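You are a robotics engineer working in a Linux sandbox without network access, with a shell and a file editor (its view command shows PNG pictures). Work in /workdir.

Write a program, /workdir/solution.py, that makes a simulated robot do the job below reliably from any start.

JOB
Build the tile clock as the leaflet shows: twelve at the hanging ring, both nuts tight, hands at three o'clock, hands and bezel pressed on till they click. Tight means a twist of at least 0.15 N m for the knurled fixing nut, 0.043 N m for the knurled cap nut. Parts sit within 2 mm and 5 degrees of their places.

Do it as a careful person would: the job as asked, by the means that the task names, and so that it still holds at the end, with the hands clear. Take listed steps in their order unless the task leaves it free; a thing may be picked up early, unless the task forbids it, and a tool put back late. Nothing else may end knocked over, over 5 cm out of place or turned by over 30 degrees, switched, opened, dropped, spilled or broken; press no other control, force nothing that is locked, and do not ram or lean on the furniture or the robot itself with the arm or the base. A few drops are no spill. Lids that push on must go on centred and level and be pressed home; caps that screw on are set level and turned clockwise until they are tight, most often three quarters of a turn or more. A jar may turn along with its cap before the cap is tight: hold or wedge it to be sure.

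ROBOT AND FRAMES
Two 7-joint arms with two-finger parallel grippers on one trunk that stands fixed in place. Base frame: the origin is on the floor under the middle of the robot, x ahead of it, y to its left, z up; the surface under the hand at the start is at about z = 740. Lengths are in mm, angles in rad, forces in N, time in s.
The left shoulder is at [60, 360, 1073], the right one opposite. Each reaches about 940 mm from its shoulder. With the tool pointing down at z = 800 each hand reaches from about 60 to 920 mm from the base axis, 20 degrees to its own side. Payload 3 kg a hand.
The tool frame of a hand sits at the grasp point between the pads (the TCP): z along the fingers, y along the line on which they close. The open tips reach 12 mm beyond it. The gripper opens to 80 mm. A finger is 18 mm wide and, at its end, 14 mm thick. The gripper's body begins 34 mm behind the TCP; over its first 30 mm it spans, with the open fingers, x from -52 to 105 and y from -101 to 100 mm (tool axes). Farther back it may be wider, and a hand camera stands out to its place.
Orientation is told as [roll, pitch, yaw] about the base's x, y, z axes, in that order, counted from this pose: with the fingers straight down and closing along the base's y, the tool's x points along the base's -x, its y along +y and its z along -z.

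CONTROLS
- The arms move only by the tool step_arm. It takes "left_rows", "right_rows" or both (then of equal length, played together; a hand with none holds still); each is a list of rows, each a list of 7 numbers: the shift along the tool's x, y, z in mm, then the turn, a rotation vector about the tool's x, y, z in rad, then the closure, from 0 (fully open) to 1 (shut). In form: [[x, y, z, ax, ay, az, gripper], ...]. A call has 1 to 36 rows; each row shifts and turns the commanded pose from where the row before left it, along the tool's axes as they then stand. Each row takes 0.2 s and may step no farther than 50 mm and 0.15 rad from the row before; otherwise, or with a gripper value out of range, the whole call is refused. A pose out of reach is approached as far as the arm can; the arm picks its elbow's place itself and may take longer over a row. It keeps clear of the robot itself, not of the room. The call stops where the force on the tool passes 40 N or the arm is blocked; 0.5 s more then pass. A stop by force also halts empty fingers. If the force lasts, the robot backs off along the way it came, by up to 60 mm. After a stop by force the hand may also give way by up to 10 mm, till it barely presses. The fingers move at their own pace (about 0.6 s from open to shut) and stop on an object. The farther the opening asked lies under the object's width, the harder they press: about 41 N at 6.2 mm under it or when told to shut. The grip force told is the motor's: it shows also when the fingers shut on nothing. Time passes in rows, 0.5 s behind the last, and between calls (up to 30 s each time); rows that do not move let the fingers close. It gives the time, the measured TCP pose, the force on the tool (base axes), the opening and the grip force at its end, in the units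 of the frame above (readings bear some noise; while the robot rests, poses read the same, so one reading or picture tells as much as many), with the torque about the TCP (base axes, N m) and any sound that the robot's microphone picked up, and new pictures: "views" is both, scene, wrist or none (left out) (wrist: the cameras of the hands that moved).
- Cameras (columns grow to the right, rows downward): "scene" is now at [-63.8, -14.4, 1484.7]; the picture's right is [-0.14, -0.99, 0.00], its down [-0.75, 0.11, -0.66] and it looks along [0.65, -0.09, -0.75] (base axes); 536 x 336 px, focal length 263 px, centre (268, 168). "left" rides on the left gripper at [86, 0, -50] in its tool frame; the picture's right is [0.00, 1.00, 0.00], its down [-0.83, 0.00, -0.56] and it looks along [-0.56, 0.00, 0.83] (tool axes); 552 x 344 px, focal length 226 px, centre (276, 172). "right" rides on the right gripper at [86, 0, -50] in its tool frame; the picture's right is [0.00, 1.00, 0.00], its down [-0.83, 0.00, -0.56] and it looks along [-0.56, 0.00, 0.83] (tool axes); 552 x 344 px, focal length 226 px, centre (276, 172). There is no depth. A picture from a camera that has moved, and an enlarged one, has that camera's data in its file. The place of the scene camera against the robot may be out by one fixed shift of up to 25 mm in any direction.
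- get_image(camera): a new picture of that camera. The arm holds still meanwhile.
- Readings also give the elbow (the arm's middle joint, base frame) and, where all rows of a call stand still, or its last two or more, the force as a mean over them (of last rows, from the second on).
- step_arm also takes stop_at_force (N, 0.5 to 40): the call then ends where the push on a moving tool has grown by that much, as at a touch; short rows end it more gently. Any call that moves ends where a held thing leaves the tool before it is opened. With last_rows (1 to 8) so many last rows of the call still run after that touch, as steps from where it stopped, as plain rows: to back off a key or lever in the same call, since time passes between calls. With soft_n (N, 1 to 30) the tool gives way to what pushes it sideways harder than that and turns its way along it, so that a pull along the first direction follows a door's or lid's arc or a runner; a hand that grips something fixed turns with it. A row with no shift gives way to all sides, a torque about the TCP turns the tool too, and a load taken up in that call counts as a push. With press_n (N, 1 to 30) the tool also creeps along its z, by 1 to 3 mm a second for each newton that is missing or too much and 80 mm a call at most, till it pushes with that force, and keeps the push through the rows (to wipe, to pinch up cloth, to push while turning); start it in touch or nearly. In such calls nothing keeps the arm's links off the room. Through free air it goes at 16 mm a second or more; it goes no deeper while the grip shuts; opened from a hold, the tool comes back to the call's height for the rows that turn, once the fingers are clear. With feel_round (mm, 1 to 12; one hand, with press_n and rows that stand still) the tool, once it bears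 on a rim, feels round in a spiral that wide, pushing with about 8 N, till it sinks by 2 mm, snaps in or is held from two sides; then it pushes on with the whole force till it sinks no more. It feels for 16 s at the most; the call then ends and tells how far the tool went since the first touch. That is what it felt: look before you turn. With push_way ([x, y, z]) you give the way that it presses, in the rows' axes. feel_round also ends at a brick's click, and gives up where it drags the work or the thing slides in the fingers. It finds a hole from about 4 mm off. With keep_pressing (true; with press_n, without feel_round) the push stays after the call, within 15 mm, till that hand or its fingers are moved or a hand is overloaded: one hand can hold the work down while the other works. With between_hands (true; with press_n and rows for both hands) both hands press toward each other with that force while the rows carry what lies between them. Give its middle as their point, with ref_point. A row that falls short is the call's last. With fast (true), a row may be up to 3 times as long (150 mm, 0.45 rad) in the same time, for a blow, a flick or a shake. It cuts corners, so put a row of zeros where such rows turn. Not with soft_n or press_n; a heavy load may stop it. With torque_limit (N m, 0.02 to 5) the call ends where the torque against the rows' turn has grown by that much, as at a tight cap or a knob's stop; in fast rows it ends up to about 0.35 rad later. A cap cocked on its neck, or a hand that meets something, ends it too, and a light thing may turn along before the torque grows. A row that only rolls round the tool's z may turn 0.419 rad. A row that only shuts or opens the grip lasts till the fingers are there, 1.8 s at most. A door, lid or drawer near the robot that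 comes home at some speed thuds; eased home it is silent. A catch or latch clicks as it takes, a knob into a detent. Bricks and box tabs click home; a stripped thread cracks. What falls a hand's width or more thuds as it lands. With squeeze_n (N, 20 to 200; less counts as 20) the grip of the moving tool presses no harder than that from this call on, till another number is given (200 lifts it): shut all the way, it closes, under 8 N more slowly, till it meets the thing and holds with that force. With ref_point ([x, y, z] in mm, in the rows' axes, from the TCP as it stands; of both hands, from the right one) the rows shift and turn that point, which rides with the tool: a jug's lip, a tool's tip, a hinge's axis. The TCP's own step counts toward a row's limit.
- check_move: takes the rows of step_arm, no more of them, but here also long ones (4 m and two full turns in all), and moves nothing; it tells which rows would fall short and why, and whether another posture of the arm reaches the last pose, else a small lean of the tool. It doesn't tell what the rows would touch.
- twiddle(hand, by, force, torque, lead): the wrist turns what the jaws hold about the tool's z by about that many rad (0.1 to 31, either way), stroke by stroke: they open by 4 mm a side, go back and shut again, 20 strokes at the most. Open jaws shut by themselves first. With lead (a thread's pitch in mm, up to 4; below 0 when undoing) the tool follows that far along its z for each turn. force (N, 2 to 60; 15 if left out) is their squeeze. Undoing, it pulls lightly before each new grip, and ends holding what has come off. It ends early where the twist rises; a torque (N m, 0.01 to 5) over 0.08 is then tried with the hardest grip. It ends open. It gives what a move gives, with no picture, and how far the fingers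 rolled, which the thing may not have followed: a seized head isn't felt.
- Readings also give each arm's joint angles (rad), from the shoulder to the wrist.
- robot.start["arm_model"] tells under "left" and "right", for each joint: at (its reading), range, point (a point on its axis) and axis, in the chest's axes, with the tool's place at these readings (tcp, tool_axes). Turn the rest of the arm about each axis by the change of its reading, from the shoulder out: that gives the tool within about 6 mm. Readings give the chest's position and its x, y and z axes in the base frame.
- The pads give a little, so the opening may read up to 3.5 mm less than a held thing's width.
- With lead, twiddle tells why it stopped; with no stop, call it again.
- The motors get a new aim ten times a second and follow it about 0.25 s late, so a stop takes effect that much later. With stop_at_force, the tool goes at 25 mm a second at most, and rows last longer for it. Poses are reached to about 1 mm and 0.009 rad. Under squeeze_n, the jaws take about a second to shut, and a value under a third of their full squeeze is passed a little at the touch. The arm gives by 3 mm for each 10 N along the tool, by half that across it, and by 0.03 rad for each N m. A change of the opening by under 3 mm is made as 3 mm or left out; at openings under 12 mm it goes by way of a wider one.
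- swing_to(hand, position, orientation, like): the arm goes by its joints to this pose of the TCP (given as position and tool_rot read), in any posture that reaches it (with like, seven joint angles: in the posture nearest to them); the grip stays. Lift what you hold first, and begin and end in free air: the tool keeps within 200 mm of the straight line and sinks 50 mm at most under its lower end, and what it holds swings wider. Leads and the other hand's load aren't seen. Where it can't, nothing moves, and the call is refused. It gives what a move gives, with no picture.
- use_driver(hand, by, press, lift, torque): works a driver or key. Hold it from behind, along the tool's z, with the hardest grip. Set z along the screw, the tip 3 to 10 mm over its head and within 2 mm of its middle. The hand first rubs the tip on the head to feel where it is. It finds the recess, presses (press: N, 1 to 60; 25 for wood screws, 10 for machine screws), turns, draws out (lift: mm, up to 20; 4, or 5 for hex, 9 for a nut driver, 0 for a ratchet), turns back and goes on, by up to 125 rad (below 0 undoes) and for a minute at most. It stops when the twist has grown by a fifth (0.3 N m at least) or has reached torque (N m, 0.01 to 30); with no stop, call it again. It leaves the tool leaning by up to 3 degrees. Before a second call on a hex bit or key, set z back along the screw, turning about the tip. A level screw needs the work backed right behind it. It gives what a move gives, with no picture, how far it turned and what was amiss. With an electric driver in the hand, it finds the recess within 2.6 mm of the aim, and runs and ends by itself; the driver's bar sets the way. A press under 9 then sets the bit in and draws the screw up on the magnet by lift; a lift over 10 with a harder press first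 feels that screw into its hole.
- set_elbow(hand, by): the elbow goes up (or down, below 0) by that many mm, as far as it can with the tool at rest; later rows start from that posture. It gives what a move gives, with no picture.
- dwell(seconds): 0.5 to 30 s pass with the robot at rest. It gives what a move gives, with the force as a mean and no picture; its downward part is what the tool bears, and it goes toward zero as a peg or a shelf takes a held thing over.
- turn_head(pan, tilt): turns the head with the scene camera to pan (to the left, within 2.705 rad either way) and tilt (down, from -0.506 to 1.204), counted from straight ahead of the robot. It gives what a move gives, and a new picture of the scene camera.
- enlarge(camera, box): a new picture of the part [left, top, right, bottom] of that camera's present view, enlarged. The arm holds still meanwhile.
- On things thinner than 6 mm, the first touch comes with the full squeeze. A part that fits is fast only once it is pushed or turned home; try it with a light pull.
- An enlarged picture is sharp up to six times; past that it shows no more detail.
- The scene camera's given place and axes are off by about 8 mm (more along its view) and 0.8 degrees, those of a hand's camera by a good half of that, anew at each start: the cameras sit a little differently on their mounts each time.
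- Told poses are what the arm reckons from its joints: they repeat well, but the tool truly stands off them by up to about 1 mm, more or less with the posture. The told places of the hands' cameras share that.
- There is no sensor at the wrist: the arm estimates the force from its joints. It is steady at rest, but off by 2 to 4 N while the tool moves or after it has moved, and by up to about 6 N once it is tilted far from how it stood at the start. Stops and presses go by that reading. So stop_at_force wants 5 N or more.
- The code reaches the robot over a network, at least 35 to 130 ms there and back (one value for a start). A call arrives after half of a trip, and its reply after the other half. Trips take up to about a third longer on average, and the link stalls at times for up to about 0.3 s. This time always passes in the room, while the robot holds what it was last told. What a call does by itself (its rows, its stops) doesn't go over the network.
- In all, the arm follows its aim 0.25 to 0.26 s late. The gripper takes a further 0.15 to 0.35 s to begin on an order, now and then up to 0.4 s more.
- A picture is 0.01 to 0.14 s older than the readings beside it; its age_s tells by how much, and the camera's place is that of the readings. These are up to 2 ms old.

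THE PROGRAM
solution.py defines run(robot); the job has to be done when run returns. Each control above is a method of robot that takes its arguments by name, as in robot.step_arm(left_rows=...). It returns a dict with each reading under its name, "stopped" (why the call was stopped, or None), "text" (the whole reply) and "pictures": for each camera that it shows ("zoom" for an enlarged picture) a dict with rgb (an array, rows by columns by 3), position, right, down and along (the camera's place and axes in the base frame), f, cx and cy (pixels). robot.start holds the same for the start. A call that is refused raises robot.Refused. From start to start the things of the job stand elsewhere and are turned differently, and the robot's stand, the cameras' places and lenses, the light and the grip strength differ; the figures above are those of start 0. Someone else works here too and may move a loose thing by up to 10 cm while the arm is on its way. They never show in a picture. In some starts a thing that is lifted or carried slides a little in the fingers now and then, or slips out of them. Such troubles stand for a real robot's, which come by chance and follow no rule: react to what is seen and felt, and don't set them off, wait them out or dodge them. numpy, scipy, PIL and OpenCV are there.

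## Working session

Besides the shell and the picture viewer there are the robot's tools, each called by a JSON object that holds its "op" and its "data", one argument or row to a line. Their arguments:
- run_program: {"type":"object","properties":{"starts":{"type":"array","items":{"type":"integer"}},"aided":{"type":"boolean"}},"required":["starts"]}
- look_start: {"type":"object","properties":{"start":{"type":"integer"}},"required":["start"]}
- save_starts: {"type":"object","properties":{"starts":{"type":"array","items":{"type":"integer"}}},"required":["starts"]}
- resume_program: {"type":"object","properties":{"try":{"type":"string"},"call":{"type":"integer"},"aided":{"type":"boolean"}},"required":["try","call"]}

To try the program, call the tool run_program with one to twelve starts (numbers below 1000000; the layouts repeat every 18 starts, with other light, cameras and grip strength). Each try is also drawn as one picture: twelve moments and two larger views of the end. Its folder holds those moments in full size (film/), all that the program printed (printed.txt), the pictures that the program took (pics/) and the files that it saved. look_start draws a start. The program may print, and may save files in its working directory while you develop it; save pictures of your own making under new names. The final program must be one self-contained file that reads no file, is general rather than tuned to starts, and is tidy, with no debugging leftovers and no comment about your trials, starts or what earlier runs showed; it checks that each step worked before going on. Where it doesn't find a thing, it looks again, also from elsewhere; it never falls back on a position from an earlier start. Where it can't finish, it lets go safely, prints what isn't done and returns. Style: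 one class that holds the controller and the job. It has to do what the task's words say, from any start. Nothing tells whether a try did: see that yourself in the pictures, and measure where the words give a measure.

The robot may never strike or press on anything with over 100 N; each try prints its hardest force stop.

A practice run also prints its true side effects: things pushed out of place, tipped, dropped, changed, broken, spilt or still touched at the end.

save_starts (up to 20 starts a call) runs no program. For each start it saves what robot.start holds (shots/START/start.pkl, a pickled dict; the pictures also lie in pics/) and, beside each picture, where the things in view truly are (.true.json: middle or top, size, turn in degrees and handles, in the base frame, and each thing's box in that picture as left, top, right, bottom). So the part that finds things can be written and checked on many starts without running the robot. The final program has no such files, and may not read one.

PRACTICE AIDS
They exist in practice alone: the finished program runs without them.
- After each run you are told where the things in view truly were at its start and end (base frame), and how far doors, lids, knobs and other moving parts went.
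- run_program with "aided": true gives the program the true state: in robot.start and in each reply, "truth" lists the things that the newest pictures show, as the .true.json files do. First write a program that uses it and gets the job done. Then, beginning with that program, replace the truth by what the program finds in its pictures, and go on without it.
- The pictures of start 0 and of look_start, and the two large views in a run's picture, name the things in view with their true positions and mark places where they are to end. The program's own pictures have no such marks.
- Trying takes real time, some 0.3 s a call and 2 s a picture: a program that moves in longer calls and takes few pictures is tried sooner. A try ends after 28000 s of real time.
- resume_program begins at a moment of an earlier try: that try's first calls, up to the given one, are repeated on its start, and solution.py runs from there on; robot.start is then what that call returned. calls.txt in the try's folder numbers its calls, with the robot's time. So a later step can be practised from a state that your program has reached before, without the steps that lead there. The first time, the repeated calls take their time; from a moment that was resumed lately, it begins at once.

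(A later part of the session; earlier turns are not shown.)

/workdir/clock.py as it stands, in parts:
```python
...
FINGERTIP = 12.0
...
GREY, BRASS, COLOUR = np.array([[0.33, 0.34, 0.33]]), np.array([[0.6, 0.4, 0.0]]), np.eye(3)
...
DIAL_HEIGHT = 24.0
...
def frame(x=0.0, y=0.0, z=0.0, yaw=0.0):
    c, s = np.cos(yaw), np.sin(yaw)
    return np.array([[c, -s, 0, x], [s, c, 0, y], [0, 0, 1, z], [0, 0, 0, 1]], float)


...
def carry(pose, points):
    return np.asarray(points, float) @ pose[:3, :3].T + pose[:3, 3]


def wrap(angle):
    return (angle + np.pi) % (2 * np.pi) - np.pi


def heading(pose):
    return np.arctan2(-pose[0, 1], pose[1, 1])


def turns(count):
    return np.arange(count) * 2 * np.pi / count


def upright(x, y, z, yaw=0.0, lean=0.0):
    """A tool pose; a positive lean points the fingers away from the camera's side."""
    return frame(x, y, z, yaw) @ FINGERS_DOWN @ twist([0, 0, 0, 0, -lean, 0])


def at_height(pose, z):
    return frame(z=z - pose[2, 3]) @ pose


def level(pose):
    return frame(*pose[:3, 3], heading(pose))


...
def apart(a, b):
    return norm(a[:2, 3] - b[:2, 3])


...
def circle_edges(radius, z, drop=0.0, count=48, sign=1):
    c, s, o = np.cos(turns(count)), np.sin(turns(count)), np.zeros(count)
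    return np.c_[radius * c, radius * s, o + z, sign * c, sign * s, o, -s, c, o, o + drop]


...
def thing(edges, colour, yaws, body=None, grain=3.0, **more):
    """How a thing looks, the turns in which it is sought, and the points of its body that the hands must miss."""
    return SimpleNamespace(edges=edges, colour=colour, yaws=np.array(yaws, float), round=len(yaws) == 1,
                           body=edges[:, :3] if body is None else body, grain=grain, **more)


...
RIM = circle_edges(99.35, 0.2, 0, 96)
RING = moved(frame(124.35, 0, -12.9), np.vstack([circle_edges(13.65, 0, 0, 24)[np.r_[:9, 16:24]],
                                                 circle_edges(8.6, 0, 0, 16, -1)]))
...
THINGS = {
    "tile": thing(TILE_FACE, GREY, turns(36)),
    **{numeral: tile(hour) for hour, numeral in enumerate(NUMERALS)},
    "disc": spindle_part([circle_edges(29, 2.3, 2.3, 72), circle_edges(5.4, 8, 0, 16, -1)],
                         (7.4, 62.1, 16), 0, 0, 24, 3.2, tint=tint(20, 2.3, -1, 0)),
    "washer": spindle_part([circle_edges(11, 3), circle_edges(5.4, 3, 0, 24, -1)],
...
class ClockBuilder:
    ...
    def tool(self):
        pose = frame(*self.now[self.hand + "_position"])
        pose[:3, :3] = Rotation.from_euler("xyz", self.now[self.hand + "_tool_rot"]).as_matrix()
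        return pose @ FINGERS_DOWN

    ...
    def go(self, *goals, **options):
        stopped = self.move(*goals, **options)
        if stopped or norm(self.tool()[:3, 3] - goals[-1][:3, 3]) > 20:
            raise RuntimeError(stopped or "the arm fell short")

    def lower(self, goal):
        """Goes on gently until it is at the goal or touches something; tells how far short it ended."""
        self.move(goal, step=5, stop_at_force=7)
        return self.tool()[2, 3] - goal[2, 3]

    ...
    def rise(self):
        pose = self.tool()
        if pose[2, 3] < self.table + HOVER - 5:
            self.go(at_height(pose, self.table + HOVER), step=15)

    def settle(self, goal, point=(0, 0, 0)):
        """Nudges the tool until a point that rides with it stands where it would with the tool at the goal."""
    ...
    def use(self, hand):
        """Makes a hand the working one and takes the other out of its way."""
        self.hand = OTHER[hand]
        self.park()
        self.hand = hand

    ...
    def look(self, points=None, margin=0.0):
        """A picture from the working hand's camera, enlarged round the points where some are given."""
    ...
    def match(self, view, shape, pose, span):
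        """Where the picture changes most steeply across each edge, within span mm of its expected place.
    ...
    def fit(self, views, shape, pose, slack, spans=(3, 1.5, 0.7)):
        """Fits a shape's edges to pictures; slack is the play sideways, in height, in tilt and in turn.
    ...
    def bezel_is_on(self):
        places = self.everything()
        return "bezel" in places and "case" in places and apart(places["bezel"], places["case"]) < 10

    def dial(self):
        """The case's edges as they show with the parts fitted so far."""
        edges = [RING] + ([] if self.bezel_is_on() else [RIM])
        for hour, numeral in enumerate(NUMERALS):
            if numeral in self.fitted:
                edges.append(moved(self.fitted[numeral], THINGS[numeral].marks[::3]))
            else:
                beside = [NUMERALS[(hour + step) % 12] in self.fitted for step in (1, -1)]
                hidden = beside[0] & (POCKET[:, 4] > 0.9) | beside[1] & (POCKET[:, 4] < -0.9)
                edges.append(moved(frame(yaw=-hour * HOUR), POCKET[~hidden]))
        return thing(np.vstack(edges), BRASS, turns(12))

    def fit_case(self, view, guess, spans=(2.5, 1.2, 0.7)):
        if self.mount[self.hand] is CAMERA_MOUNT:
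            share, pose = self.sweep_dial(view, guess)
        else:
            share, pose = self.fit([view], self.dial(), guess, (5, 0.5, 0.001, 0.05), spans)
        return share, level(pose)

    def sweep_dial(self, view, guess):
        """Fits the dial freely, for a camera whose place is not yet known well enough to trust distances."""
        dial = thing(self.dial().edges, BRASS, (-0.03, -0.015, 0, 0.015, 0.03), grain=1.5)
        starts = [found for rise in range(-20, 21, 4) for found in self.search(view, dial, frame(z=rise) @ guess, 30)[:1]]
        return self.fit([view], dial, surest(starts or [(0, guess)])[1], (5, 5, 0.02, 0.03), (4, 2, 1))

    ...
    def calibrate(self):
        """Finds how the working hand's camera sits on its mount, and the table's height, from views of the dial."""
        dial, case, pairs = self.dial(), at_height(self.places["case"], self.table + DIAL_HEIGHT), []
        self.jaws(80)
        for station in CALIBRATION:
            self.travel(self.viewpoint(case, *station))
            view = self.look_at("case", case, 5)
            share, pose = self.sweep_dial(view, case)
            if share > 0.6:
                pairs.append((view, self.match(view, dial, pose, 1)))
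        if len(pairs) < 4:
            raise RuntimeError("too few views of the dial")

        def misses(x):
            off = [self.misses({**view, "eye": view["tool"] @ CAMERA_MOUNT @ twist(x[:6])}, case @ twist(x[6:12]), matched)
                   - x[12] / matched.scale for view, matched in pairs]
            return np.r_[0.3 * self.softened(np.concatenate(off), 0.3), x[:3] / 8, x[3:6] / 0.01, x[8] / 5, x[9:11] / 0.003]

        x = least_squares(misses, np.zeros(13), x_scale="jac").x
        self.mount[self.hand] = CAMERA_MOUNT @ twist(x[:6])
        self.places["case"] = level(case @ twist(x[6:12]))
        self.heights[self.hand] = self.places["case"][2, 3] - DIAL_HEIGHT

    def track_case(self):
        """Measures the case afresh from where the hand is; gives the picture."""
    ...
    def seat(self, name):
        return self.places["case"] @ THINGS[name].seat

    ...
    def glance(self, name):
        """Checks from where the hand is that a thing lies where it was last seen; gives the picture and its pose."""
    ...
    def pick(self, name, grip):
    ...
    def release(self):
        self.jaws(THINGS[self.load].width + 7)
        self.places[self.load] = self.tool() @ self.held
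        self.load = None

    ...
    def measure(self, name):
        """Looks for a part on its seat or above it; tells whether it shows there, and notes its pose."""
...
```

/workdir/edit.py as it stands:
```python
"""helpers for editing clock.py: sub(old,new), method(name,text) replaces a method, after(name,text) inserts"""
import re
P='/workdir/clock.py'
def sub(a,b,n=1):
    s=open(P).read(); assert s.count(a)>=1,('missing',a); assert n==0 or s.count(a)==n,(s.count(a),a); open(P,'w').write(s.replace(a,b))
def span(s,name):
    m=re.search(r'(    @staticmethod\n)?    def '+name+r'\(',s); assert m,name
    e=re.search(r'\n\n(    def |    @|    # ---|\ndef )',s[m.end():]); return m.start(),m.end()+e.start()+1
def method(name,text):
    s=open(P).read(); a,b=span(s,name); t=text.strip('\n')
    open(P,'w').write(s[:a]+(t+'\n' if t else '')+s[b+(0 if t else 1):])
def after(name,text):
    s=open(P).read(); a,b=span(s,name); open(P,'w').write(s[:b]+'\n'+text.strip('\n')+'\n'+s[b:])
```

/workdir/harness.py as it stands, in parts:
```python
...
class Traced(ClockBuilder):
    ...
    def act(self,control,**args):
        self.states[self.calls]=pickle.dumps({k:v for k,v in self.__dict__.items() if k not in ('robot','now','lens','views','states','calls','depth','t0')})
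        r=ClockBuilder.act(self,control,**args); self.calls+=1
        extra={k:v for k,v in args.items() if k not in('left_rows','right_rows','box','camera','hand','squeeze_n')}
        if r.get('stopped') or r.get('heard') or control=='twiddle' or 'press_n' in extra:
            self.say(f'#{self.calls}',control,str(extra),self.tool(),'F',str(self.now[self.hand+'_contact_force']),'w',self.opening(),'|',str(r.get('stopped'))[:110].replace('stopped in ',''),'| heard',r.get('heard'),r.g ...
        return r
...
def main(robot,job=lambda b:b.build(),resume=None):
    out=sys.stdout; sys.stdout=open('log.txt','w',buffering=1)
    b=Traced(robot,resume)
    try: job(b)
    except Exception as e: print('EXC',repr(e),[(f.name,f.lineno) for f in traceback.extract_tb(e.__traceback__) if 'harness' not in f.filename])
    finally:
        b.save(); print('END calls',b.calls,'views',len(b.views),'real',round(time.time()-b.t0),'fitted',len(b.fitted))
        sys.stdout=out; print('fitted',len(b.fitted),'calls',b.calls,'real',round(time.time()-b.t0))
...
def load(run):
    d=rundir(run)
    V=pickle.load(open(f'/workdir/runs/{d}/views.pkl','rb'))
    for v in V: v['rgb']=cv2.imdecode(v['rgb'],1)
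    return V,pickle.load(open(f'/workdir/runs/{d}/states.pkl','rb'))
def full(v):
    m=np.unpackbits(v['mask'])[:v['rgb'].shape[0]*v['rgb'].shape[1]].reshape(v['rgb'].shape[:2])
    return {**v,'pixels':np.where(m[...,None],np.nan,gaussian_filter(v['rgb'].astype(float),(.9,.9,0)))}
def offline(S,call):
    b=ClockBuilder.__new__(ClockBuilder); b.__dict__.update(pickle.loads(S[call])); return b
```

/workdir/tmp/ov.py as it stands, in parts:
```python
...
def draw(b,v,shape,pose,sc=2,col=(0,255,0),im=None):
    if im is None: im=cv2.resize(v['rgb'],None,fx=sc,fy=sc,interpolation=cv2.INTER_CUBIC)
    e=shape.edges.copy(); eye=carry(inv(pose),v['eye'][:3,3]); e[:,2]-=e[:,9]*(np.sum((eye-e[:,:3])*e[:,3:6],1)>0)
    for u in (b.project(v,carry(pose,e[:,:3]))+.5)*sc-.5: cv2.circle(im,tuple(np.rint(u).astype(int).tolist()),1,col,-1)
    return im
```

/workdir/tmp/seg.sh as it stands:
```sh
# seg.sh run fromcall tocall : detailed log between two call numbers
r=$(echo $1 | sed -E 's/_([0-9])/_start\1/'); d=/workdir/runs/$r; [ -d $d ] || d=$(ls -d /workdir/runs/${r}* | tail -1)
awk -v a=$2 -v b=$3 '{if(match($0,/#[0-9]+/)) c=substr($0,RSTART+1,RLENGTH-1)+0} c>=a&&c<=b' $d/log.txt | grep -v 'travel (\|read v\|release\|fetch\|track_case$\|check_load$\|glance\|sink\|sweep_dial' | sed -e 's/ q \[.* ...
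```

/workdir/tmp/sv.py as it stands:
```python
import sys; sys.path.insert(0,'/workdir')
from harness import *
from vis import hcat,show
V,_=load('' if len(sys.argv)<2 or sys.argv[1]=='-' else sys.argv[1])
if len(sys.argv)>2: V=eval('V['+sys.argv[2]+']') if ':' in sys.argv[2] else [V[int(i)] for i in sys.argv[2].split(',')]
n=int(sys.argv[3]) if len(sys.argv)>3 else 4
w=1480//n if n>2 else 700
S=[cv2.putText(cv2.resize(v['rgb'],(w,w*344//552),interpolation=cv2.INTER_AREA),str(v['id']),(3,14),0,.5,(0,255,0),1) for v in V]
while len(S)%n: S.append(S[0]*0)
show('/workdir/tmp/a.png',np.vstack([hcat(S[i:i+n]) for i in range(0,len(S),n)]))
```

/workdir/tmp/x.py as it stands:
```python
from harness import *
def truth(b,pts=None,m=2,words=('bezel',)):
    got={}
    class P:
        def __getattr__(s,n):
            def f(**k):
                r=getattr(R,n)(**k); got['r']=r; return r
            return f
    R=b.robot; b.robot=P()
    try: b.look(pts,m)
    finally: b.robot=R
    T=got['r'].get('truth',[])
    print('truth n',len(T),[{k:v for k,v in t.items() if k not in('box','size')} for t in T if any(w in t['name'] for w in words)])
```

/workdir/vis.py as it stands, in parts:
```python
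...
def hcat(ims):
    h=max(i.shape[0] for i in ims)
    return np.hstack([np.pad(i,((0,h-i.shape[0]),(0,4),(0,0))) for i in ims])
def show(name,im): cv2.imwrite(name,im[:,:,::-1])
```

```bash
cd /workdir; bash tmp/seg.sh 040_3 755 800 190 | head -50; echo; bash tmp/seg.sh 040_4 625 655 190 | head -40
```

```text
fit [v200] bezel 0.90 (398.8 58.9 741.1|0.0|0.0 -0.2)
fit [v200] bezel 0.90 (398.9 58.8 741.1|0.0|0.1 -0.2)
identify v200 bezel
lower (303.8 58.9 775.1|90.0|0.0 0.0) -> -0.57
fit [v200 v201] bezel 0.71 (398.8 58.8 741.0|0.0|-0.0 -0.3)
fit [v200 v201] bezel 0.71 (398.7 58.8 741.0|0.0|-0.1 -0.3)
lower (303.8 58.8 761.0|90.0|0.0 0.0) -> 0.08
settle (303.8 58.9 761.1|90.0|0.0 0.0) err [0.03 0.06 0.08]
held (0.0 -95.0 -20.1|-90.0|-0.0 -0.3) w 16.10 44.00
#764 t1218 r1145 R offer (0.0 0.0 -4.0|-20.0|0.0 0.0)
#764 t1218 r1145 R convey (537.5 -53.7 780.4|71.8|0.3 -0.0)
fit [v202] shape 0.09 (626.2 -84.4 763.8|1.1|0.0 -0.0)
fit [v202] case 0.11 (626.1 -86.3 763.9|1.8|-0.1 -0.1)
fit [v202] case 0.12 (624.4 -70.7 763.8|1.8|-0.1 0.1)
fit [v202] shape 0.10 (624.6 -70.4 764.0|8.5|0.0 -0.0)
fit [v202] shape 0.11 (624.1 -71.8 763.9|6.8|-0.0 -0.0)
fit [v202] shape 0.07 (625.9 -71.2 763.4|12.5|-0.0 0.0)
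!! track_case the case is not where it was (535.4 -51.9 830.3|72.6|0.3 -0.1) [0.665, 0.443, -0.087, 2.155, 0.084, 0.548, -0.752] 
bezel: the case is not where it was
#766 t1222 r1153 R recover bezel
#766 t1222 r1153 R let_go
#767 t1225 r1158 R set_down (400.0 60.0 739.8|-17.5|0.0 0.0)
#767 t1225 r1158 R convey (309.5 88.5 760.3|72.5|0.3 -0.0)
#769 stop (309.7 88.7 762.2|72.1|-0.1 0.2) F [-0.6, -1.4, -2.6] w 16.10 | None 
lower (309.5 88.5 758.3|72.5|0.3 -0.0) -> 3.91
#772 t1236 r1173 R seek case
#775 t1241 r1177 R scan [case] False
#776 t1241 r1177 R recognise case (707.6 -145.2 763.8|-0.0|0.0 0.0) False
fit [v204] case 0.82 (708.3 -143.9 763.5|0.0|-0.1 0.0)
fit [v204] shape 0.80 (708.2 -143.8 763.4|1.8|-0.0 -0.0)
fit [v204] shape 0.81 (708.2 -143.8 763.4|1.8|-0.0 -0.0)
fit [v204] shape 0.80 (708.2 -143.8 763.5|1.8|-0.0 -0.0)
identify v204 case
-> case
-> []
#777 t1241 r1178 R seek bezel
#783 t1251 r1186 L scan [bezel] True
#784 t1251 r1186 L recognise bezel (400.2 58.2 739.6|-0.0|0.0 0.0) True
fit [v206] bezel 0.91 (399.5 57.4 740.3|-0.0|-0.2 -0.1)
identify v206 bezel
-> bezel
-> []
#785 t1251 r1187 L install bezel
sits bezel False (-302.3 210.8 -19.2|-1.8|-0.2 -0.1)
#785 t1251 r1187 L slide_goal case <function ClockBuilder.draw_case_near.<locals>.<lambda> at 0x7fb84b83bba0> 200
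-> (672.9 -108.4 763.4|1.8|0.0 0.0)
#785 t1251 r1187 L slide case (672.9 -108.4 763.4|1.8|0.0 0.0)
fit [v207] shape 0.75 (708.8 -142.3 764.5|1.8|-0.0 -0.0)
lower (708.8 -142.3 807.5|69.3|0.0 0.0) -> -0.51
fit [v208] shape 0.25 (672.8 -109.2 763.6|0.9|-0.0 -0.0)

#625 t942 r868 L install bezel
sits bezel False (-248.0 54.6 -19.1|-1.6|0.1 0.2)
plan 0.71 right (-89.3 32.5 20.0|70.0|0.0 0.0)
#627 t946 r871 R pick bezel (-89.3 32.5 20.0|70.0|0.0 0.0)
fit [v160] bezel 0.90 (400.2 0.0 740.8|-0.0|-0.0 -0.0)
fit [v160] bezel 0.90 (400.2 0.1 740.8|-0.0|-0.0 -0.0)
identify v160 bezel
lower (310.9 32.5 774.8|70.0|0.0 0.0) -> -0.79
fit [v160 v161] bezel 0.90 (400.2 0.0 740.8|-0.0|-0.0 -0.0)
fit [v160 v161] bezel 0.90 (400.2 0.0 740.8|-0.0|-0.1 -0.0)
lower (310.9 32.5 760.8|70.0|0.0 0.0) -> 0.52
settle (311.3 32.8 761.3|70.0|0.1 -0.4) err [0.36 0.28 0.52]
held (-0.5 -95.0 -20.2|-70.0|-0.5 0.0) w 17.40 33.90
#639 t961 r882 R offer (0.0 -0.0 -4.0|20.0|0.0 0.0)
#639 t961 r882 R convey (553.8 -49.9 780.0|91.6|0.2 -0.4)
#640 step_arm {} (440.4 -12.0 831.5|82.8|0.7 0.0) F [-0.6, 0.6, 0.1] w 0.00 | row 11 (right hand): the force on the tool passed its limit at 42 N (the readings are from after th | heard None
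!! convey stopped in row 11 (right hand): the force on the tool passed its limit at 42 N (the readings are from after the stop); the commanded pose is now the measured one (440.4 -12.0 831.5
bezel: stopped in row 11 (right hand): the force on the tool passed its limit at 42 N (the readings are from after the stop); the commanded pose is now the measured one
#640 t964 r887 R recover bezel
#640 t964 r887 R let_go
#643 t968 r891 R seek case
#646 t972 r894 R scan [case] False
#647 t972 r894 R recognise case (721.3 -65.0 763.7|-0.0|0.0 0.0) False
fit [v163] case 0.74 (721.0 -63.1 763.3|-0.0|0.1 0.0)
fit [v163] shape 0.84 (721.0 -63.1 763.3|-6.6|-0.0 0.0)
fit [v163] shape 0.46 (721.0 -63.1 763.2|-10.4|-0.0 0.0)
fit [v163] shape 0.84 (721.0 -63.1 763.3|-6.6|-0.0 0.0)
identify v163 case
-> case
-> []
#648 t972 r896 R seek bezel
#650 t975 r899 R scan [bezel] True
#651 t975 r899 R recognise bezel (524.5 -21.4 754.7|-0.0|0.0 0.0) True
fit [v165] bezel 0.97 (525.6 -20.9 750.2|0.0|0.0 -5.9)
identify v165 bezel
-> bezel
-> []
#652 t975 r900 R install bezel
sits bezel False (-198.9 19.3 -9.1|6.6|0.0 -5.9)
plan 0.77 right (-95.0 0.0 20.0|90.0|0.0 0.0)
```

View /workdir/tmp/a.png

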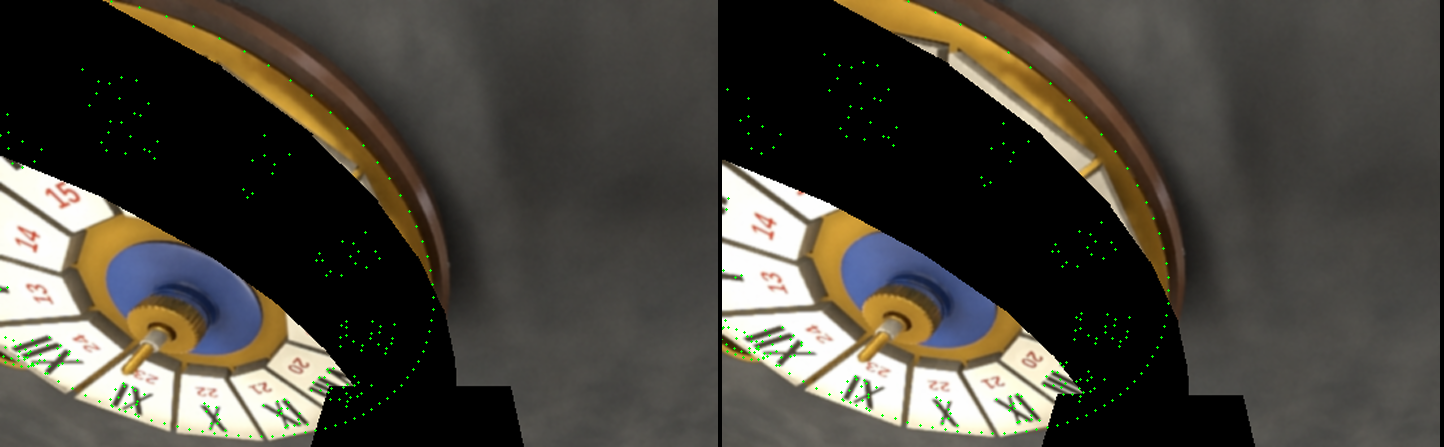

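```bash
cd /workdir; for r in 3 4 5; do echo == $r; grep -n 'passed its limit\|left the tool' runs/040_start$r/log.txt | grep -v '!!\|^[0-9]*:[a-zA-Z]' | cut -c1-230; done; sed -n 638,642p runs/040_start4/calls.txt | cut -c1-400; ls runs/040_start4 runs/040_start4/film
```

```text
== 3
228:     #112 step_arm {} (639.5 -135.0 821.2|-171.6|-0.2 0.2) F [0.9, -0.8, 0.4] w 0.00 | row 16 (left hand): the held thing left the tool; the commanded pose is now the measured one | heard None 
1069:    #608 step_arm {} (563.0 324.1 782.4|-86.9|0.2 -0.2) F [0.9, 0.3, -1.0] w 0.00 | row 3 (left hand): the held thing left the tool; the commanded pose is now the measured one | heard None 
== 4
592:     #356 step_arm {} (708.7 132.5 765.0|-77.4|-0.2 0.0) F [-0.9, 1.1, -2.3] w 28.60 | row 8 (left hand): the held thing left the tool; the commanded pose is now the measured one | heard None 
1036:     #640 step_arm {} (440.4 -12.0 831.5|82.8|0.7 0.0) F [-0.6, 0.6, 0.1] w 0.00 | row 11 (right hand): the force on the tool passed its limit at 42 N (the readings are from after th | heard None 
1190:     #719 step_arm {} (529.5 -29.8 822.8|71.3|1.2 1.1) F [-5.8, -0.9, 0.6] w 16.90 | row 12 (right hand): the force on the tool passed its limit at 44 N (the readings are from after th | heard None 
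== 5
638 960.1 s step_arm
639 961.0 s step_arm
640 964.1 s step_arm
641 965.5 s step_arm
642 966.9 s step_arm
runs/040_start4:
calls.txt
film
film.png
log.txt
pics
printed.txt
solution.py
states.pkl
views.pkl

runs/040_start4/film:
00_0s.png
01_36s.png
02_72s.png
03_122s.png
04_175s.png
05_245s.png
06_341s.png
07_472s.png
08_613s.png
09_827s.png
10_967s.png
11_1083s.png
```

```bash
cd /workdir; python3 tmp/sv.py 040_4 160,161,162,164 2
```

```text
(no output)
```

View /workdir/tmp/a.png

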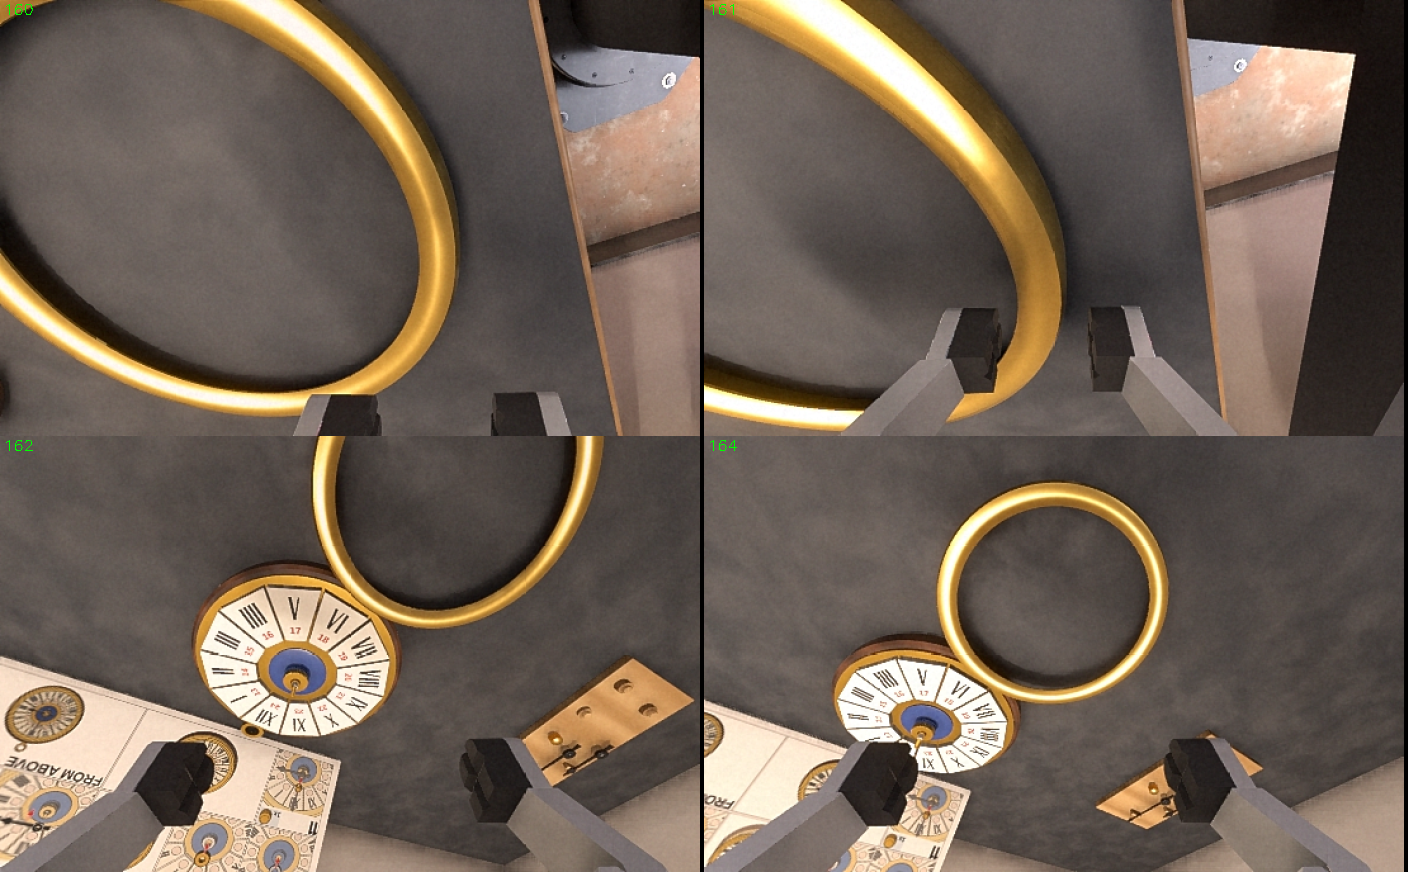

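```bash
cd /workdir; cat > tmp/t1.py <<'E'
import sys; sys.path.insert(0,'/workdir')
from tmp.ov import *
ims=[]
for run in ('040_3','040_4','040_5'):
    V,S=load(run)
    for v in V:
        b=offline(S,v['call']-1)
        if b.load=='bezel':
            view=full(v); pose=view['tool']@b.held
            r=b.fit([view],THINGS['bezel'],pose,(0.4,5,0.05,0.001),(5,3,1.5,0.7))
            print(run,v['id'],v['call'],fmt(list(r)),'exp',p6(pose),'far edge z',carry(r[1],THINGS['bezel'].body*[1,1,0])[:,2].min().round(1),v['opening'])
            if v['id'] in(195,202) and run=='040_3': ims.append(draw(b,view,THINGS['bezel'],pose,1.3))
show('tmp/a.png',hcat(ims))
E
python3 tmp/t1.py; bash tmp/seg.sh 040_4 705 722 170 | head -30
```

```text
040_3 188 698 [0.35 (626.9 -82.8 804.3|21.9|-0.1 2.2)] exp (626.9 -82.8 805.6|21.9|0.2 0.1) far edge z 800.4 17.0
040_3 195 732 [0.31 (628.7 -80.8 813.9|-18.0|1.2 0.4)] exp (628.9 -80.8 812.4|-18.0|-0.2 -0.6) far edge z 811.6 17.2
040_3 202 766 [0.46 (626.0 -80.1 802.6|-17.4|0.8 2.1)] exp (625.9 -80.2 809.5|-17.4|0.0 0.2) far edge z 798.6 16.1
040_3 211 811 [0.25 (676.2 -111.7 810.6|-17.9|-0.5 0.1)] exp (676.2 -111.7 810.2|-17.9|-0.2 -0.6) far edge z 809.6 16.8
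040_3 218 838 [0.35 (676.4 -112.5 805.3|41.1|0.4 4.0)] exp (676.3 -112.6 809.0|41.1|-0.1 0.1) far edge z 798.0 17.0
040_3 225 864 [0.27 (675.6 -111.3 810.5|41.8|0.8 1.7)] exp (675.7 -111.4 811.5|41.8|-0.5 0.1) far edge z 807.1 17.2
040_4 148 571 [0.38 (648.3 -49.1 805.8|61.3|0.7 1.0)] exp (648.2 -49.2 808.3|61.3|0.2 -0.2) far edge z 803.6 17.3
040_4 155 606 [0.33 (648.1 -47.1 812.6|21.4|-0.0 0.0)] exp (648.0 -47.1 809.6|21.4|-0.2 -0.4) far edge z 812.5 16.1
040_4 168 665 [0.40 (720.5 -63.6 813.8|-6.6|0.2 -2.5)] exp (720.7 -63.6 809.2|-6.6|-0.1 -0.4) far edge z 809.3 16.2
040_4 175 694 [0.42 (721.4 -65.2 802.9|33.0|1.8 1.1)] exp (721.3 -65.1 808.6|33.0|-0.3 0.0) far edge z 799.1 16.2
040_5 145 503 [0.42 (611.3 -74.4 802.5|53.7|0.2 1.5)] exp (611.2 -74.4 805.0|53.7|-0.1 0.4) far edge z 799.8 17.1
040_5 152 536 [0.31 (611.0 -73.0 809.2|-25.7|-0.1 1.1)] exp (611.1 -73.1 809.5|-25.7|-0.1 -0.3) far edge z 807.1 16.0
040_5 159 574 [0.42 (610.6 -72.3 811.5|-25.5|1.6 -0.5)] exp (610.6 -72.2 810.5|-25.5|0.4 -0.2) far edge z 808.4 16.7
040_5 169 617 [0.44 (610.5 -73.6 808.2|-25.8|0.4 0.0)] exp (610.6 -73.6 808.1|-25.8|0.1 0.1) far edge z 807.5 17.2
040_5 176 652 [0.40 (610.4 -74.6 806.3|-26.2|-1.0 0.1)] exp (610.4 -74.6 808.9|-26.2|0.0 -0.3) far edge z 804.4 17.0
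040_5 183 688 [0.44 (610.1 -74.5 812.1|-25.8|1.0 -0.4)] exp (610.2 -74.5 812.0|-25.8|0.2 -0.3) far edge z 810.2 16.0
#705 t1049 r972 R seek bezel
#708 t1054 r975 R scan [bezel] True
#709 t1054 r975 R recognise bezel (457.1 -62.7 739.7|-0.0|0.0 0.0) True
fit [v179] bezel 0.99 (458.0 -62.9 740.4|-0.0|0.2 0.0)
identify v179 bezel
-> bezel
-> []
#710 t1054 r976 R install bezel
sits bezel False (-261.1 -30.1 -19.3|6.7|0.2 0.0)
plan 0.81 right (-72.8 61.1 20.0|50.0|0.0 0.0)
#710 t1054 r976 R pick bezel (-72.8 61.1 20.0|50.0|0.0 0.0)
fit [v180] bezel 0.93 (458.4 -62.9 740.6|-0.0|0.1 -0.0)
fit [v180] bezel 0.93 (458.4 -62.9 740.6|-0.0|-0.0 -0.0)
identify v180 bezel
lower (385.7 -1.8 774.6|50.0|0.0 0.0) -> 0.05
fit [v180 v181] bezel 0.91 (458.5 -63.0 740.6|-0.0|0.0 -0.0)
fit [v180 v181] bezel 0.91 (458.5 -63.0 740.6|-0.0|0.1 -0.0)
lower (385.7 -1.9 760.6|50.0|0.0 0.0) -> -0.05
settle (385.4 -1.8 760.6|49.6|0.2 0.0) err [-0.29  0.13 -0.05]
held (0.2 -95.0 -19.7|-49.8|-0.1 -0.1) w 16.60 33.80
#718 t1064 r983 R offer (0.0 0.0 -4.0|40.0|0.0 0.0)
#718 t1064 r983 R convey (626.5 -52.2 779.6|83.2|0.2 0.0)
#719 step_arm {} (529.5 -29.8 822.8|71.3|1.2 1.1) F [-5.8, -0.9, 0.6] w 16.90 | row 12 (right hand): the force on the tool passed its limit at 44 N (the readings are from
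!! convey stopped in row 12 (right hand): the force on the tool passed its limit at 44 N (the readings are from after the stop); the commanded pose is now the measured on
bezel: stopped in row 12 (right hand): the force on the tool passed its limit at 44 N (the readings are from after the stop); the commanded pose is now the measured one
#719 t1068 r989 R withdraw
#719 t1068 r989 R let_go
#720 t1069 r991 R set_down (460.0 -60.0 739.7|21.6|0.0 0.0)
#720 t1069 r991 R convey (369.9 -30.0 759.6|71.5|0.2 0.0)
#722 stop (369.8 -30.3 760.5|71.3|0.0 -0.1) F [-0.3, 0.5, -1.1] w 16.60 | None 
```

View /workdir/tmp/a.png

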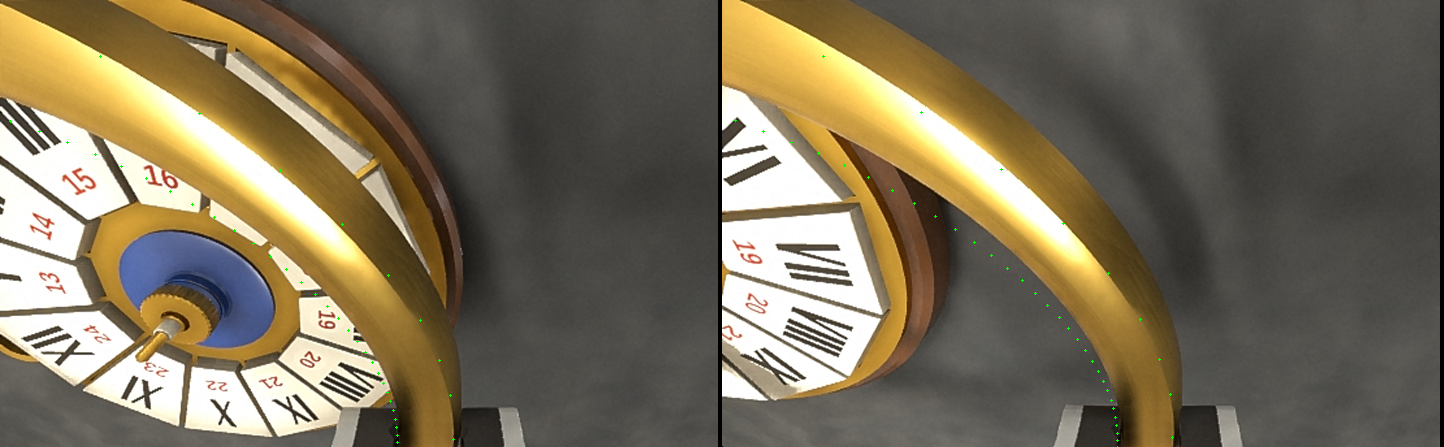

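```bash
cd /workdir; cat > solution.py <<'E'
import sys; sys.path.insert(0,'/workdir')
from tmp.x import *
def job(b):
    part=THINGS['bezel']
    for tips in (8,5,2.5):
        part.grips=[frame(yaw=place) @ upright(95, 0, FINGERTIP + tips, yaw) for place in turns(18) for yaw in (-np.pi / 2, np.pi / 2)]
        plan=b.plan('bezel',b.places['bezel'],b.seat('bezel'))
        b.use(plan.hand); b.pick('bezel',plan.grip)
        home=b.tool()
        truth(b,carry(b.tool(),[[0,0,0]]),10)
        b.go(frame(z=50)@home,step=25)
        truth(b,carry(b.tool(),[[0,0,0]]),10)
        b.go(frame(0,100,50)@home,frame(0,0,50)@home,step=25)
        print('TOOL',p6(b.tool()),'exp',p6(b.tool()@b.held))
        truth(b,carry(b.tool(),[[0,0,0]]),10)
        b.look()
        b.act('dwell',seconds=10)
        truth(b,carry(b.tool(),[[0,0,0]]),10)
        b.lower(frame(z=-15)@home); b.release(); b.rise()
def run(robot): main(robot,job,resume=('040_4',554))
E
```

```text
(no output)
```

{"op": "resume_program", "data": {
  "try": "040_start4",
  "call": 554,
  "aided": true
}}

```text
start 4: the program ran to its end; ended at 943 s after 68 calls; force stops 0; side effects: none; picture: runs/041_start4/film.png
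truly, at the start (base frame, mm): round walnut clock case middle [665.0, -48.0, 770.0], turned -89.0 degrees; hour one tile middle [475.0, -174.0, 745.0], turned 21.0 degrees; hour two tile middle [397.0, -302.0, 745.0], turned 85.0 degrees; hour three tile middle [622.0, 119.0, 745.0], turned 172.0 degrees; hour four tile middle [621.0, -230.0, 745.0], turned -86.0 degrees; hour five tile middle [734.0, -388.0, 745.0], turned -8.0 degrees; hour six tile middle [695.0, 102.0, 745.0], turned -96.0 degrees; hour seven tile middle [735.0, -215.0, 745.0], turned -110.0 degrees; hour eight tile middle [747.0, 184.0, 745.0], turned -123.0 degrees; hour nine tile middle [640.0, -314.0, 745.0], turned -36.0 degrees; hour ten tile middle [507.0, 159.0, 745.0], turned 39.0 degrees; hour eleven tile middle [418.0, 46.0, 745.0], turned 33.0 degrees; hour twelve tile middle [647.0, 199.0, 745.0], turned -86.0 degrees; blue centre disc middle [595.0, 330.0, 760.0], turned -92.0 degrees; thick steel washer middle [585.0, 268.0, 758.0], turned -92.0 degrees; knurled fixing nut middle [633.0, 266.0, 757.0], turned -92.0 degrees
truly, at the end (base frame, mm): round walnut clock case middle [664.0, -47.0, 770.0], turned -88.0 degrees; hour one tile middle [705.0, -79.0, 765.0], turned -119.0 degrees; hour two tile middle [683.0, -104.0, 765.0], turned -148.0 degrees; hour three tile middle [650.0, -112.0, 765.0], turned -178.0 degrees; hour four tile middle [618.0, -105.0, 765.0], turned 151.0 degrees; hour five tile middle [594.0, -82.0, 765.0], turned 122.0 degrees; hour six tile middle [584.0, -50.0, 765.0], turned 91.0 degrees; hour seven tile middle [592.0, -17.0, 765.0], turned 61.0 degrees; hour eight tile middle [615.0, 7.0, 765.0], turned 32.0 degrees; hour nine tile middle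 [647.0, 17.0, 765.0], turned 1.0 degrees; hour ten tile middle [679.0, 9.0, 765.0], turned -29.0 degrees; hour eleven tile middle [704.0, -14.0, 765.0], turned -59.0 degrees; hour twelve tile middle [713.0, -46.0, 765.0], turned -89.0 degrees; blue centre disc middle [649.0, -48.0, 768.0], turned -155.0 degrees; thick steel washer middle [649.0, -48.0, 773.0], turned -113.0 degrees; knurled fixing nut middle [648.0, -48.0, 778.0], turned -123.0 degrees
fitted 15 calls 622 real 88
```

```bash
cd /workdir; grep -E 'truth|TOOL|held|!!|EXC' runs/041_start4/log.txt | cut -c1-260
```

```text
 held (0.1 -95.0 -20.2|-29.8|-0.2 0.3) w 17.30 33.60
truth n 16 []
truth n 16 []
TOOL (593.9 -494.4 824.9|29.9|-0.1 -0.4) exp (641.5 -576.7 804.9|0.1|-0.1 -0.1)
truth n 16 []
truth n 16 []
 held (0.7 -95.0 -15.7|-29.6|-0.3 -0.1) w 17.30 33.90
truth n 16 []
truth n 16 []
TOOL (595.5 -493.2 821.0|30.1|0.4 -0.4) exp (643.8 -574.9 804.6|0.5|0.2 -0.3)
truth n 16 []
truth n 16 []
 held (0.1 -95.0 -14.7|-29.9|-0.0 0.1) w 17.00 34.10
truth n 16 []
truth n 16 []
TOOL (597.2 -493.2 819.1|30.2|-0.3 0.1) exp (645.1 -575.3 804.9|0.3|-0.3 -0.0)
truth n 16 []
truth n 16 []
```

```bash
cd /workdir; cat >> tmp/x.py <<'E'
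def truth2(b,words=('bezel',),pan=-1.75,tilt=0.7):
    r=b.act('turn_head',pan=pan,tilt=tilt); T=r.get('truth',[])
    print('truth n',len(T),[{k:v for k,v in t.items() if k not in('box','size','name')} for t in T if any(w in t['name'] for w in words)])
E
sed -i 's/truth(b,carry(b.tool(),\[\[0,0,0\]\]),10)/truth2(b,pan=-1.3)/' solution.py; cat solution.py | head -14
```

```text
import sys; sys.path.insert(0,'/workdir')
from tmp.x import *
def job(b):
    part=THINGS['bezel']
    for tips in (8,5,2.5):
        part.grips=[frame(yaw=place) @ upright(95, 0, FINGERTIP + tips, yaw) for place in turns(18) for yaw in (-np.pi / 2, np.pi / 2)]
        plan=b.plan('bezel',b.places['bezel'],b.seat('bezel'))
        b.use(plan.hand); b.pick('bezel',plan.grip)
        home=b.tool()
        truth2(b,pan=-1.3)
        b.go(frame(z=50)@home,step=25)
        truth2(b,pan=-1.3)
        b.go(frame(0,100,50)@home,frame(0,0,50)@home,step=25)
        print('TOOL',p6(b.tool()),'exp',p6(b.tool()@b.held))
```

{"op": "resume_program", "data": {
  "try": "040_start4",
  "call": 554,
  "aided": true
}}

```text
start 4: the program ran to its end; ended at 955 s after 67 calls; force stops 0; side effects: none; picture: runs/042_start4/film.png
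truly, at the start (base frame, mm): round walnut clock case middle [665.0, -48.0, 770.0], turned -89.0 degrees; hour one tile middle [475.0, -174.0, 745.0], turned 21.0 degrees; hour two tile middle [397.0, -302.0, 745.0], turned 85.0 degrees; hour three tile middle [622.0, 119.0, 745.0], turned 172.0 degrees; hour four tile middle [621.0, -230.0, 745.0], turned -86.0 degrees; hour five tile middle [734.0, -388.0, 745.0], turned -8.0 degrees; hour six tile middle [695.0, 102.0, 745.0], turned -96.0 degrees; hour seven tile middle [735.0, -215.0, 745.0], turned -110.0 degrees; hour eight tile middle [747.0, 184.0, 745.0], turned -123.0 degrees; hour nine tile middle [640.0, -314.0, 745.0], turned -36.0 degrees; hour ten tile middle [507.0, 159.0, 745.0], turned 39.0 degrees; hour eleven tile middle [418.0, 46.0, 745.0], turned 33.0 degrees; hour twelve tile middle [647.0, 199.0, 745.0], turned -86.0 degrees; blue centre disc middle [595.0, 330.0, 760.0], turned -92.0 degrees; thick steel washer middle [585.0, 268.0, 758.0], turned -92.0 degrees; knurled fixing nut middle [633.0, 266.0, 757.0], turned -92.0 degrees
truly, at the end (base frame, mm): round walnut clock case middle [664.0, -47.0, 770.0], turned -88.0 degrees; hour one tile middle [705.0, -79.0, 765.0], turned -119.0 degrees; hour two tile middle [683.0, -104.0, 765.0], turned -148.0 degrees; hour three tile middle [650.0, -112.0, 765.0], turned -178.0 degrees; hour four tile middle [618.0, -105.0, 765.0], turned 151.0 degrees; hour five tile middle [594.0, -82.0, 765.0], turned 122.0 degrees; hour six tile middle [584.0, -50.0, 765.0], turned 91.0 degrees; hour seven tile middle [592.0, -17.0, 765.0], turned 61.0 degrees; hour eight tile middle [615.0, 7.0, 765.0], turned 32.0 degrees; hour nine tile middle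 [647.0, 17.0, 765.0], turned 1.0 degrees; hour ten tile middle [679.0, 9.0, 765.0], turned -29.0 degrees; hour eleven tile middle [704.0, -14.0, 765.0], turned -59.0 degrees; hour twelve tile middle [713.0, -46.0, 765.0], turned -89.0 degrees; blue centre disc middle [649.0, -48.0, 768.0], turned -155.0 degrees; thick steel washer middle [649.0, -48.0, 773.0], turned -113.0 degrees; knurled fixing nut middle [648.0, -48.0, 778.0], turned -123.0 degrees
fitted 15 calls 621 real 95
```

```bash
cd /workdir; grep -E 'truth|TOOL|held|!!|EXC' runs/042_start4/log.txt | cut -c1-260
```

```text
 held (0.6 -95.0 -20.3|-29.9|-0.0 0.1) w 17.30 34.00
truth n 16 []
truth n 16 []
TOOL (594.2 -495.6 825.5|29.6|0.2 -0.1) exp (641.7 -577.8 804.9|-0.3|0.2 0.1)
truth n 16 []
truth n 16 []
 held (-0.0 -95.0 -16.9|-30.3|0.2 -0.3) w 17.60 34.20
truth n 16 []
truth n 16 []
TOOL (594.5 -495.1 822.1|30.5|0.1 0.5) exp (642.5 -577.0 805.0|0.2|0.0 0.2)
truth n 16 []
truth n 16 []
 held (0.2 -95.0 -14.3|-29.8|0.0 -0.1) w 17.20 33.30
truth n 16 []
truth n 16 []
TOOL (595.5 -494.6 819.2|30.4|0.4 -0.2) exp (643.7 -576.3 804.2|0.6|0.5 -0.1)
truth n 16 []
truth n 16 []
```

```bash
cd /workdir; cat > tmp/t1.py <<'E'
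import sys; sys.path.insert(0,'/workdir')
from tmp.ov import *
ims=[]
V,S=load('042_4')
for v in V:
    b=offline(S,v['call']-1)
    pose=v['tool']@b.held if b.load else b.places['bezel']
    if b.load or v['id']==1:
        im=None
        for r,z,c in((104.4,0,(0,255,0)),(86,10.6,(255,0,0)),(88,15,(0,0,255))):
            im=draw(b,v,thing(circle_edges(r,z,0,144),COLOUR,[0]),pose,1.3,c,im)
        ims.append(im)
show('tmp/a.png',np.vstack([hcat(ims[:2]),hcat(ims[2:4])]))
E
python3 tmp/t1.py
```

```text
(no output)
```

View /workdir/tmp/a.png

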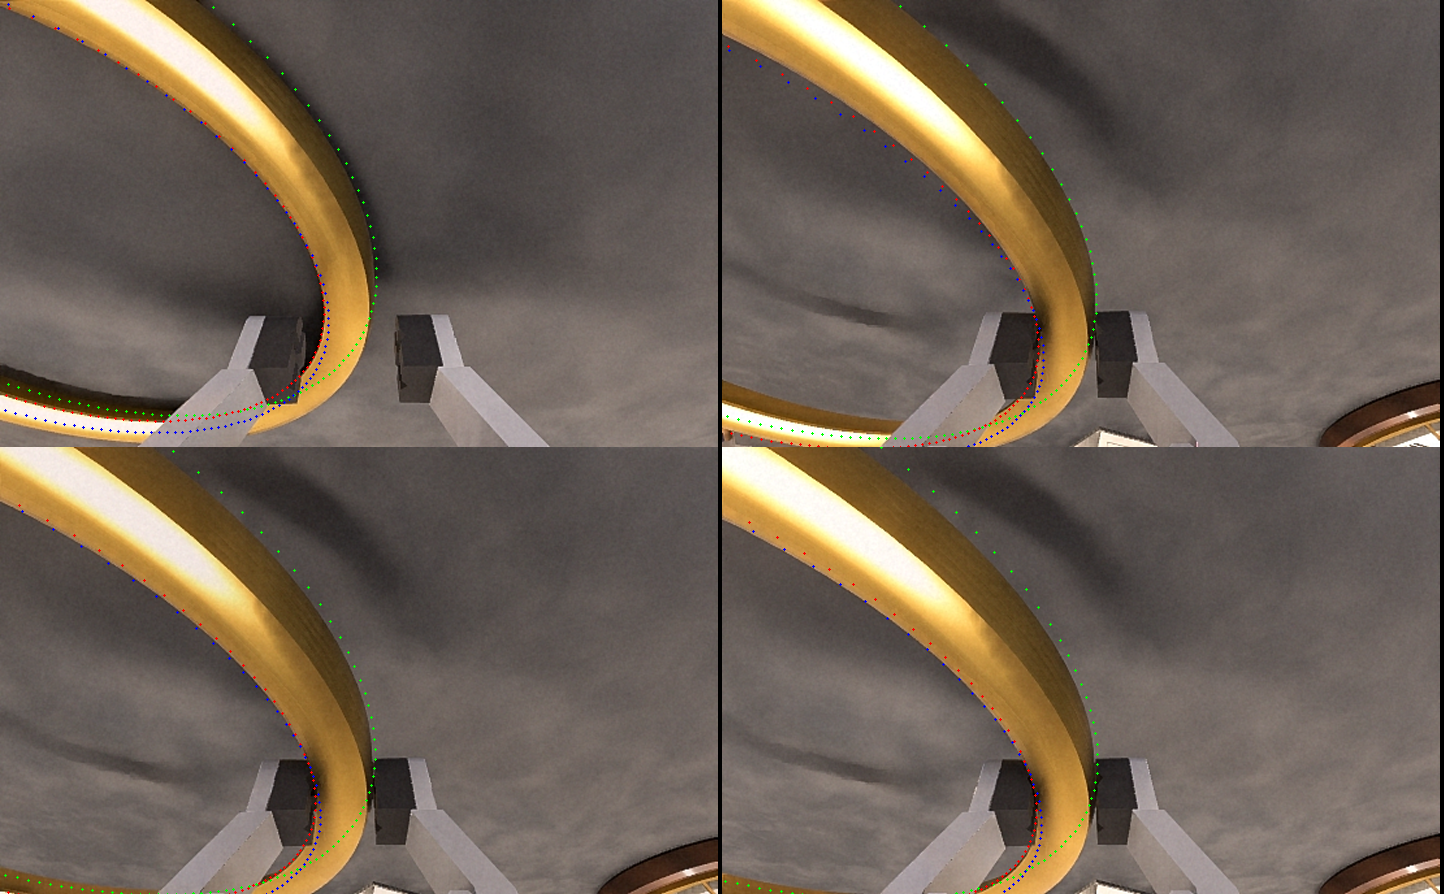

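```bash
cd /workdir; cat > solution.py <<'E'
import sys; sys.path.insert(0,'/workdir')
from tmp.x import *
def job(b):
    part=THINGS['bezel']
    def grips(tips): part.grips=[frame(yaw=place) @ upright(95, 0, FINGERTIP + tips, yaw) for place in turns(18) for yaw in (-np.pi / 2, np.pi / 2)]
    for off in ((0,0),(1.5,0),(0,1.5),(-1.5,0),(3,0),(0,-3),(-3,0)):
        grips(4.5)
        plan=b.plan('bezel',b.places['bezel'],b.seat('bezel'))
        b.use(plan.hand); home=b.places['bezel']; b.pick('bezel',plan.grip)
        goal=plan.end@inv(b.held)
        b.go(at_height(b.tool(),b.table+100),at_height(goal,b.table+100),step=25)
        b.track_case(); b.look()
        seat=b.places['case']@frame(z=-4,yaw=heading(plan.end)-heading(b.places['case']))
        goal=frame(*off,0)@seat@inv(b.held)
        b.lower(frame(z=13)@goal); b.settle(frame(z=13)@goal,b.held[:3,3])
        b.lower(frame(z=-2)@goal)
        print('OFF',off,'at',p6(inv(b.seat('bezel'))@b.tool()@b.held),'tool',p6(b.tool()))
        b.release(); b.measure('bezel')
        print('OFF lands',p6(inv(b.seat('bezel'))@b.places['bezel']))
        z=(inv(b.seat('bezel'))@b.places['bezel'])[2,3]
        grips(11.3-z)
        g=min(part.grips,key=lambda g:apart(level(b.places['bezel'])@g,b.tool())+50*abs(wrap(heading(level(b.places['bezel'])@g)-heading(b.tool()))))
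        b.pick('bezel',g)
        b.go(at_height(b.tool(),b.table+130),step=10)
        spot=frame(420,-200,b.table,heading(b.tool()@b.held))@inv(b.held)
        b.go(at_height(spot,b.table+130),step=25); b.lower(frame(z=-2)@spot); b.release(); b.rise(); b.glance('bezel')
def run(robot): main(robot,job,resume=('040_4',554))
E
cat > tmp/e.py <<'E'
import sys; sys.path.insert(0,'/workdir')
from edit import *
sub('''    def dial(self):
        """The case's edges as they show with the parts fitted so far."""
        edges = [RING] + ([] if self.bezel_is_on() else [RIM])
''','''    def dial(self, view, case):
        """The case's edges as they show in a view, with the parts fitted so far."""
        sight = carry(inv(case), view["eye"][:3, 3]) - RIM[:, :3]
        behind_tiles = (np.sum(sight * RIM[:, 3:6], 1) < -1.1 * sight[:, 2]) & bool(self.fitted)
        edges = [RING] + ([] if self.bezel_is_on() else [RIM[~behind_tiles]])
''')
sub('self.fit([view], self.dial(), guess,','self.fit([view], self.dial(view, guess), guess,')
sub('thing(self.dial().edges, BRASS','thing(self.dial(view, guess).edges, BRASS')
sub('dial, case, pairs = self.dial(), at_height(self.places["case"], self.table + DIAL_HEIGHT), []','case, pairs = at_height(self.places["case"], self.table + DIAL_HEIGHT), []')
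sub('self.match(view, dial, pose, 1)','self.match(view, self.dial(view, pose), pose, 1)')
E
python3 tmp/e.py
```

```text
(no output)
```

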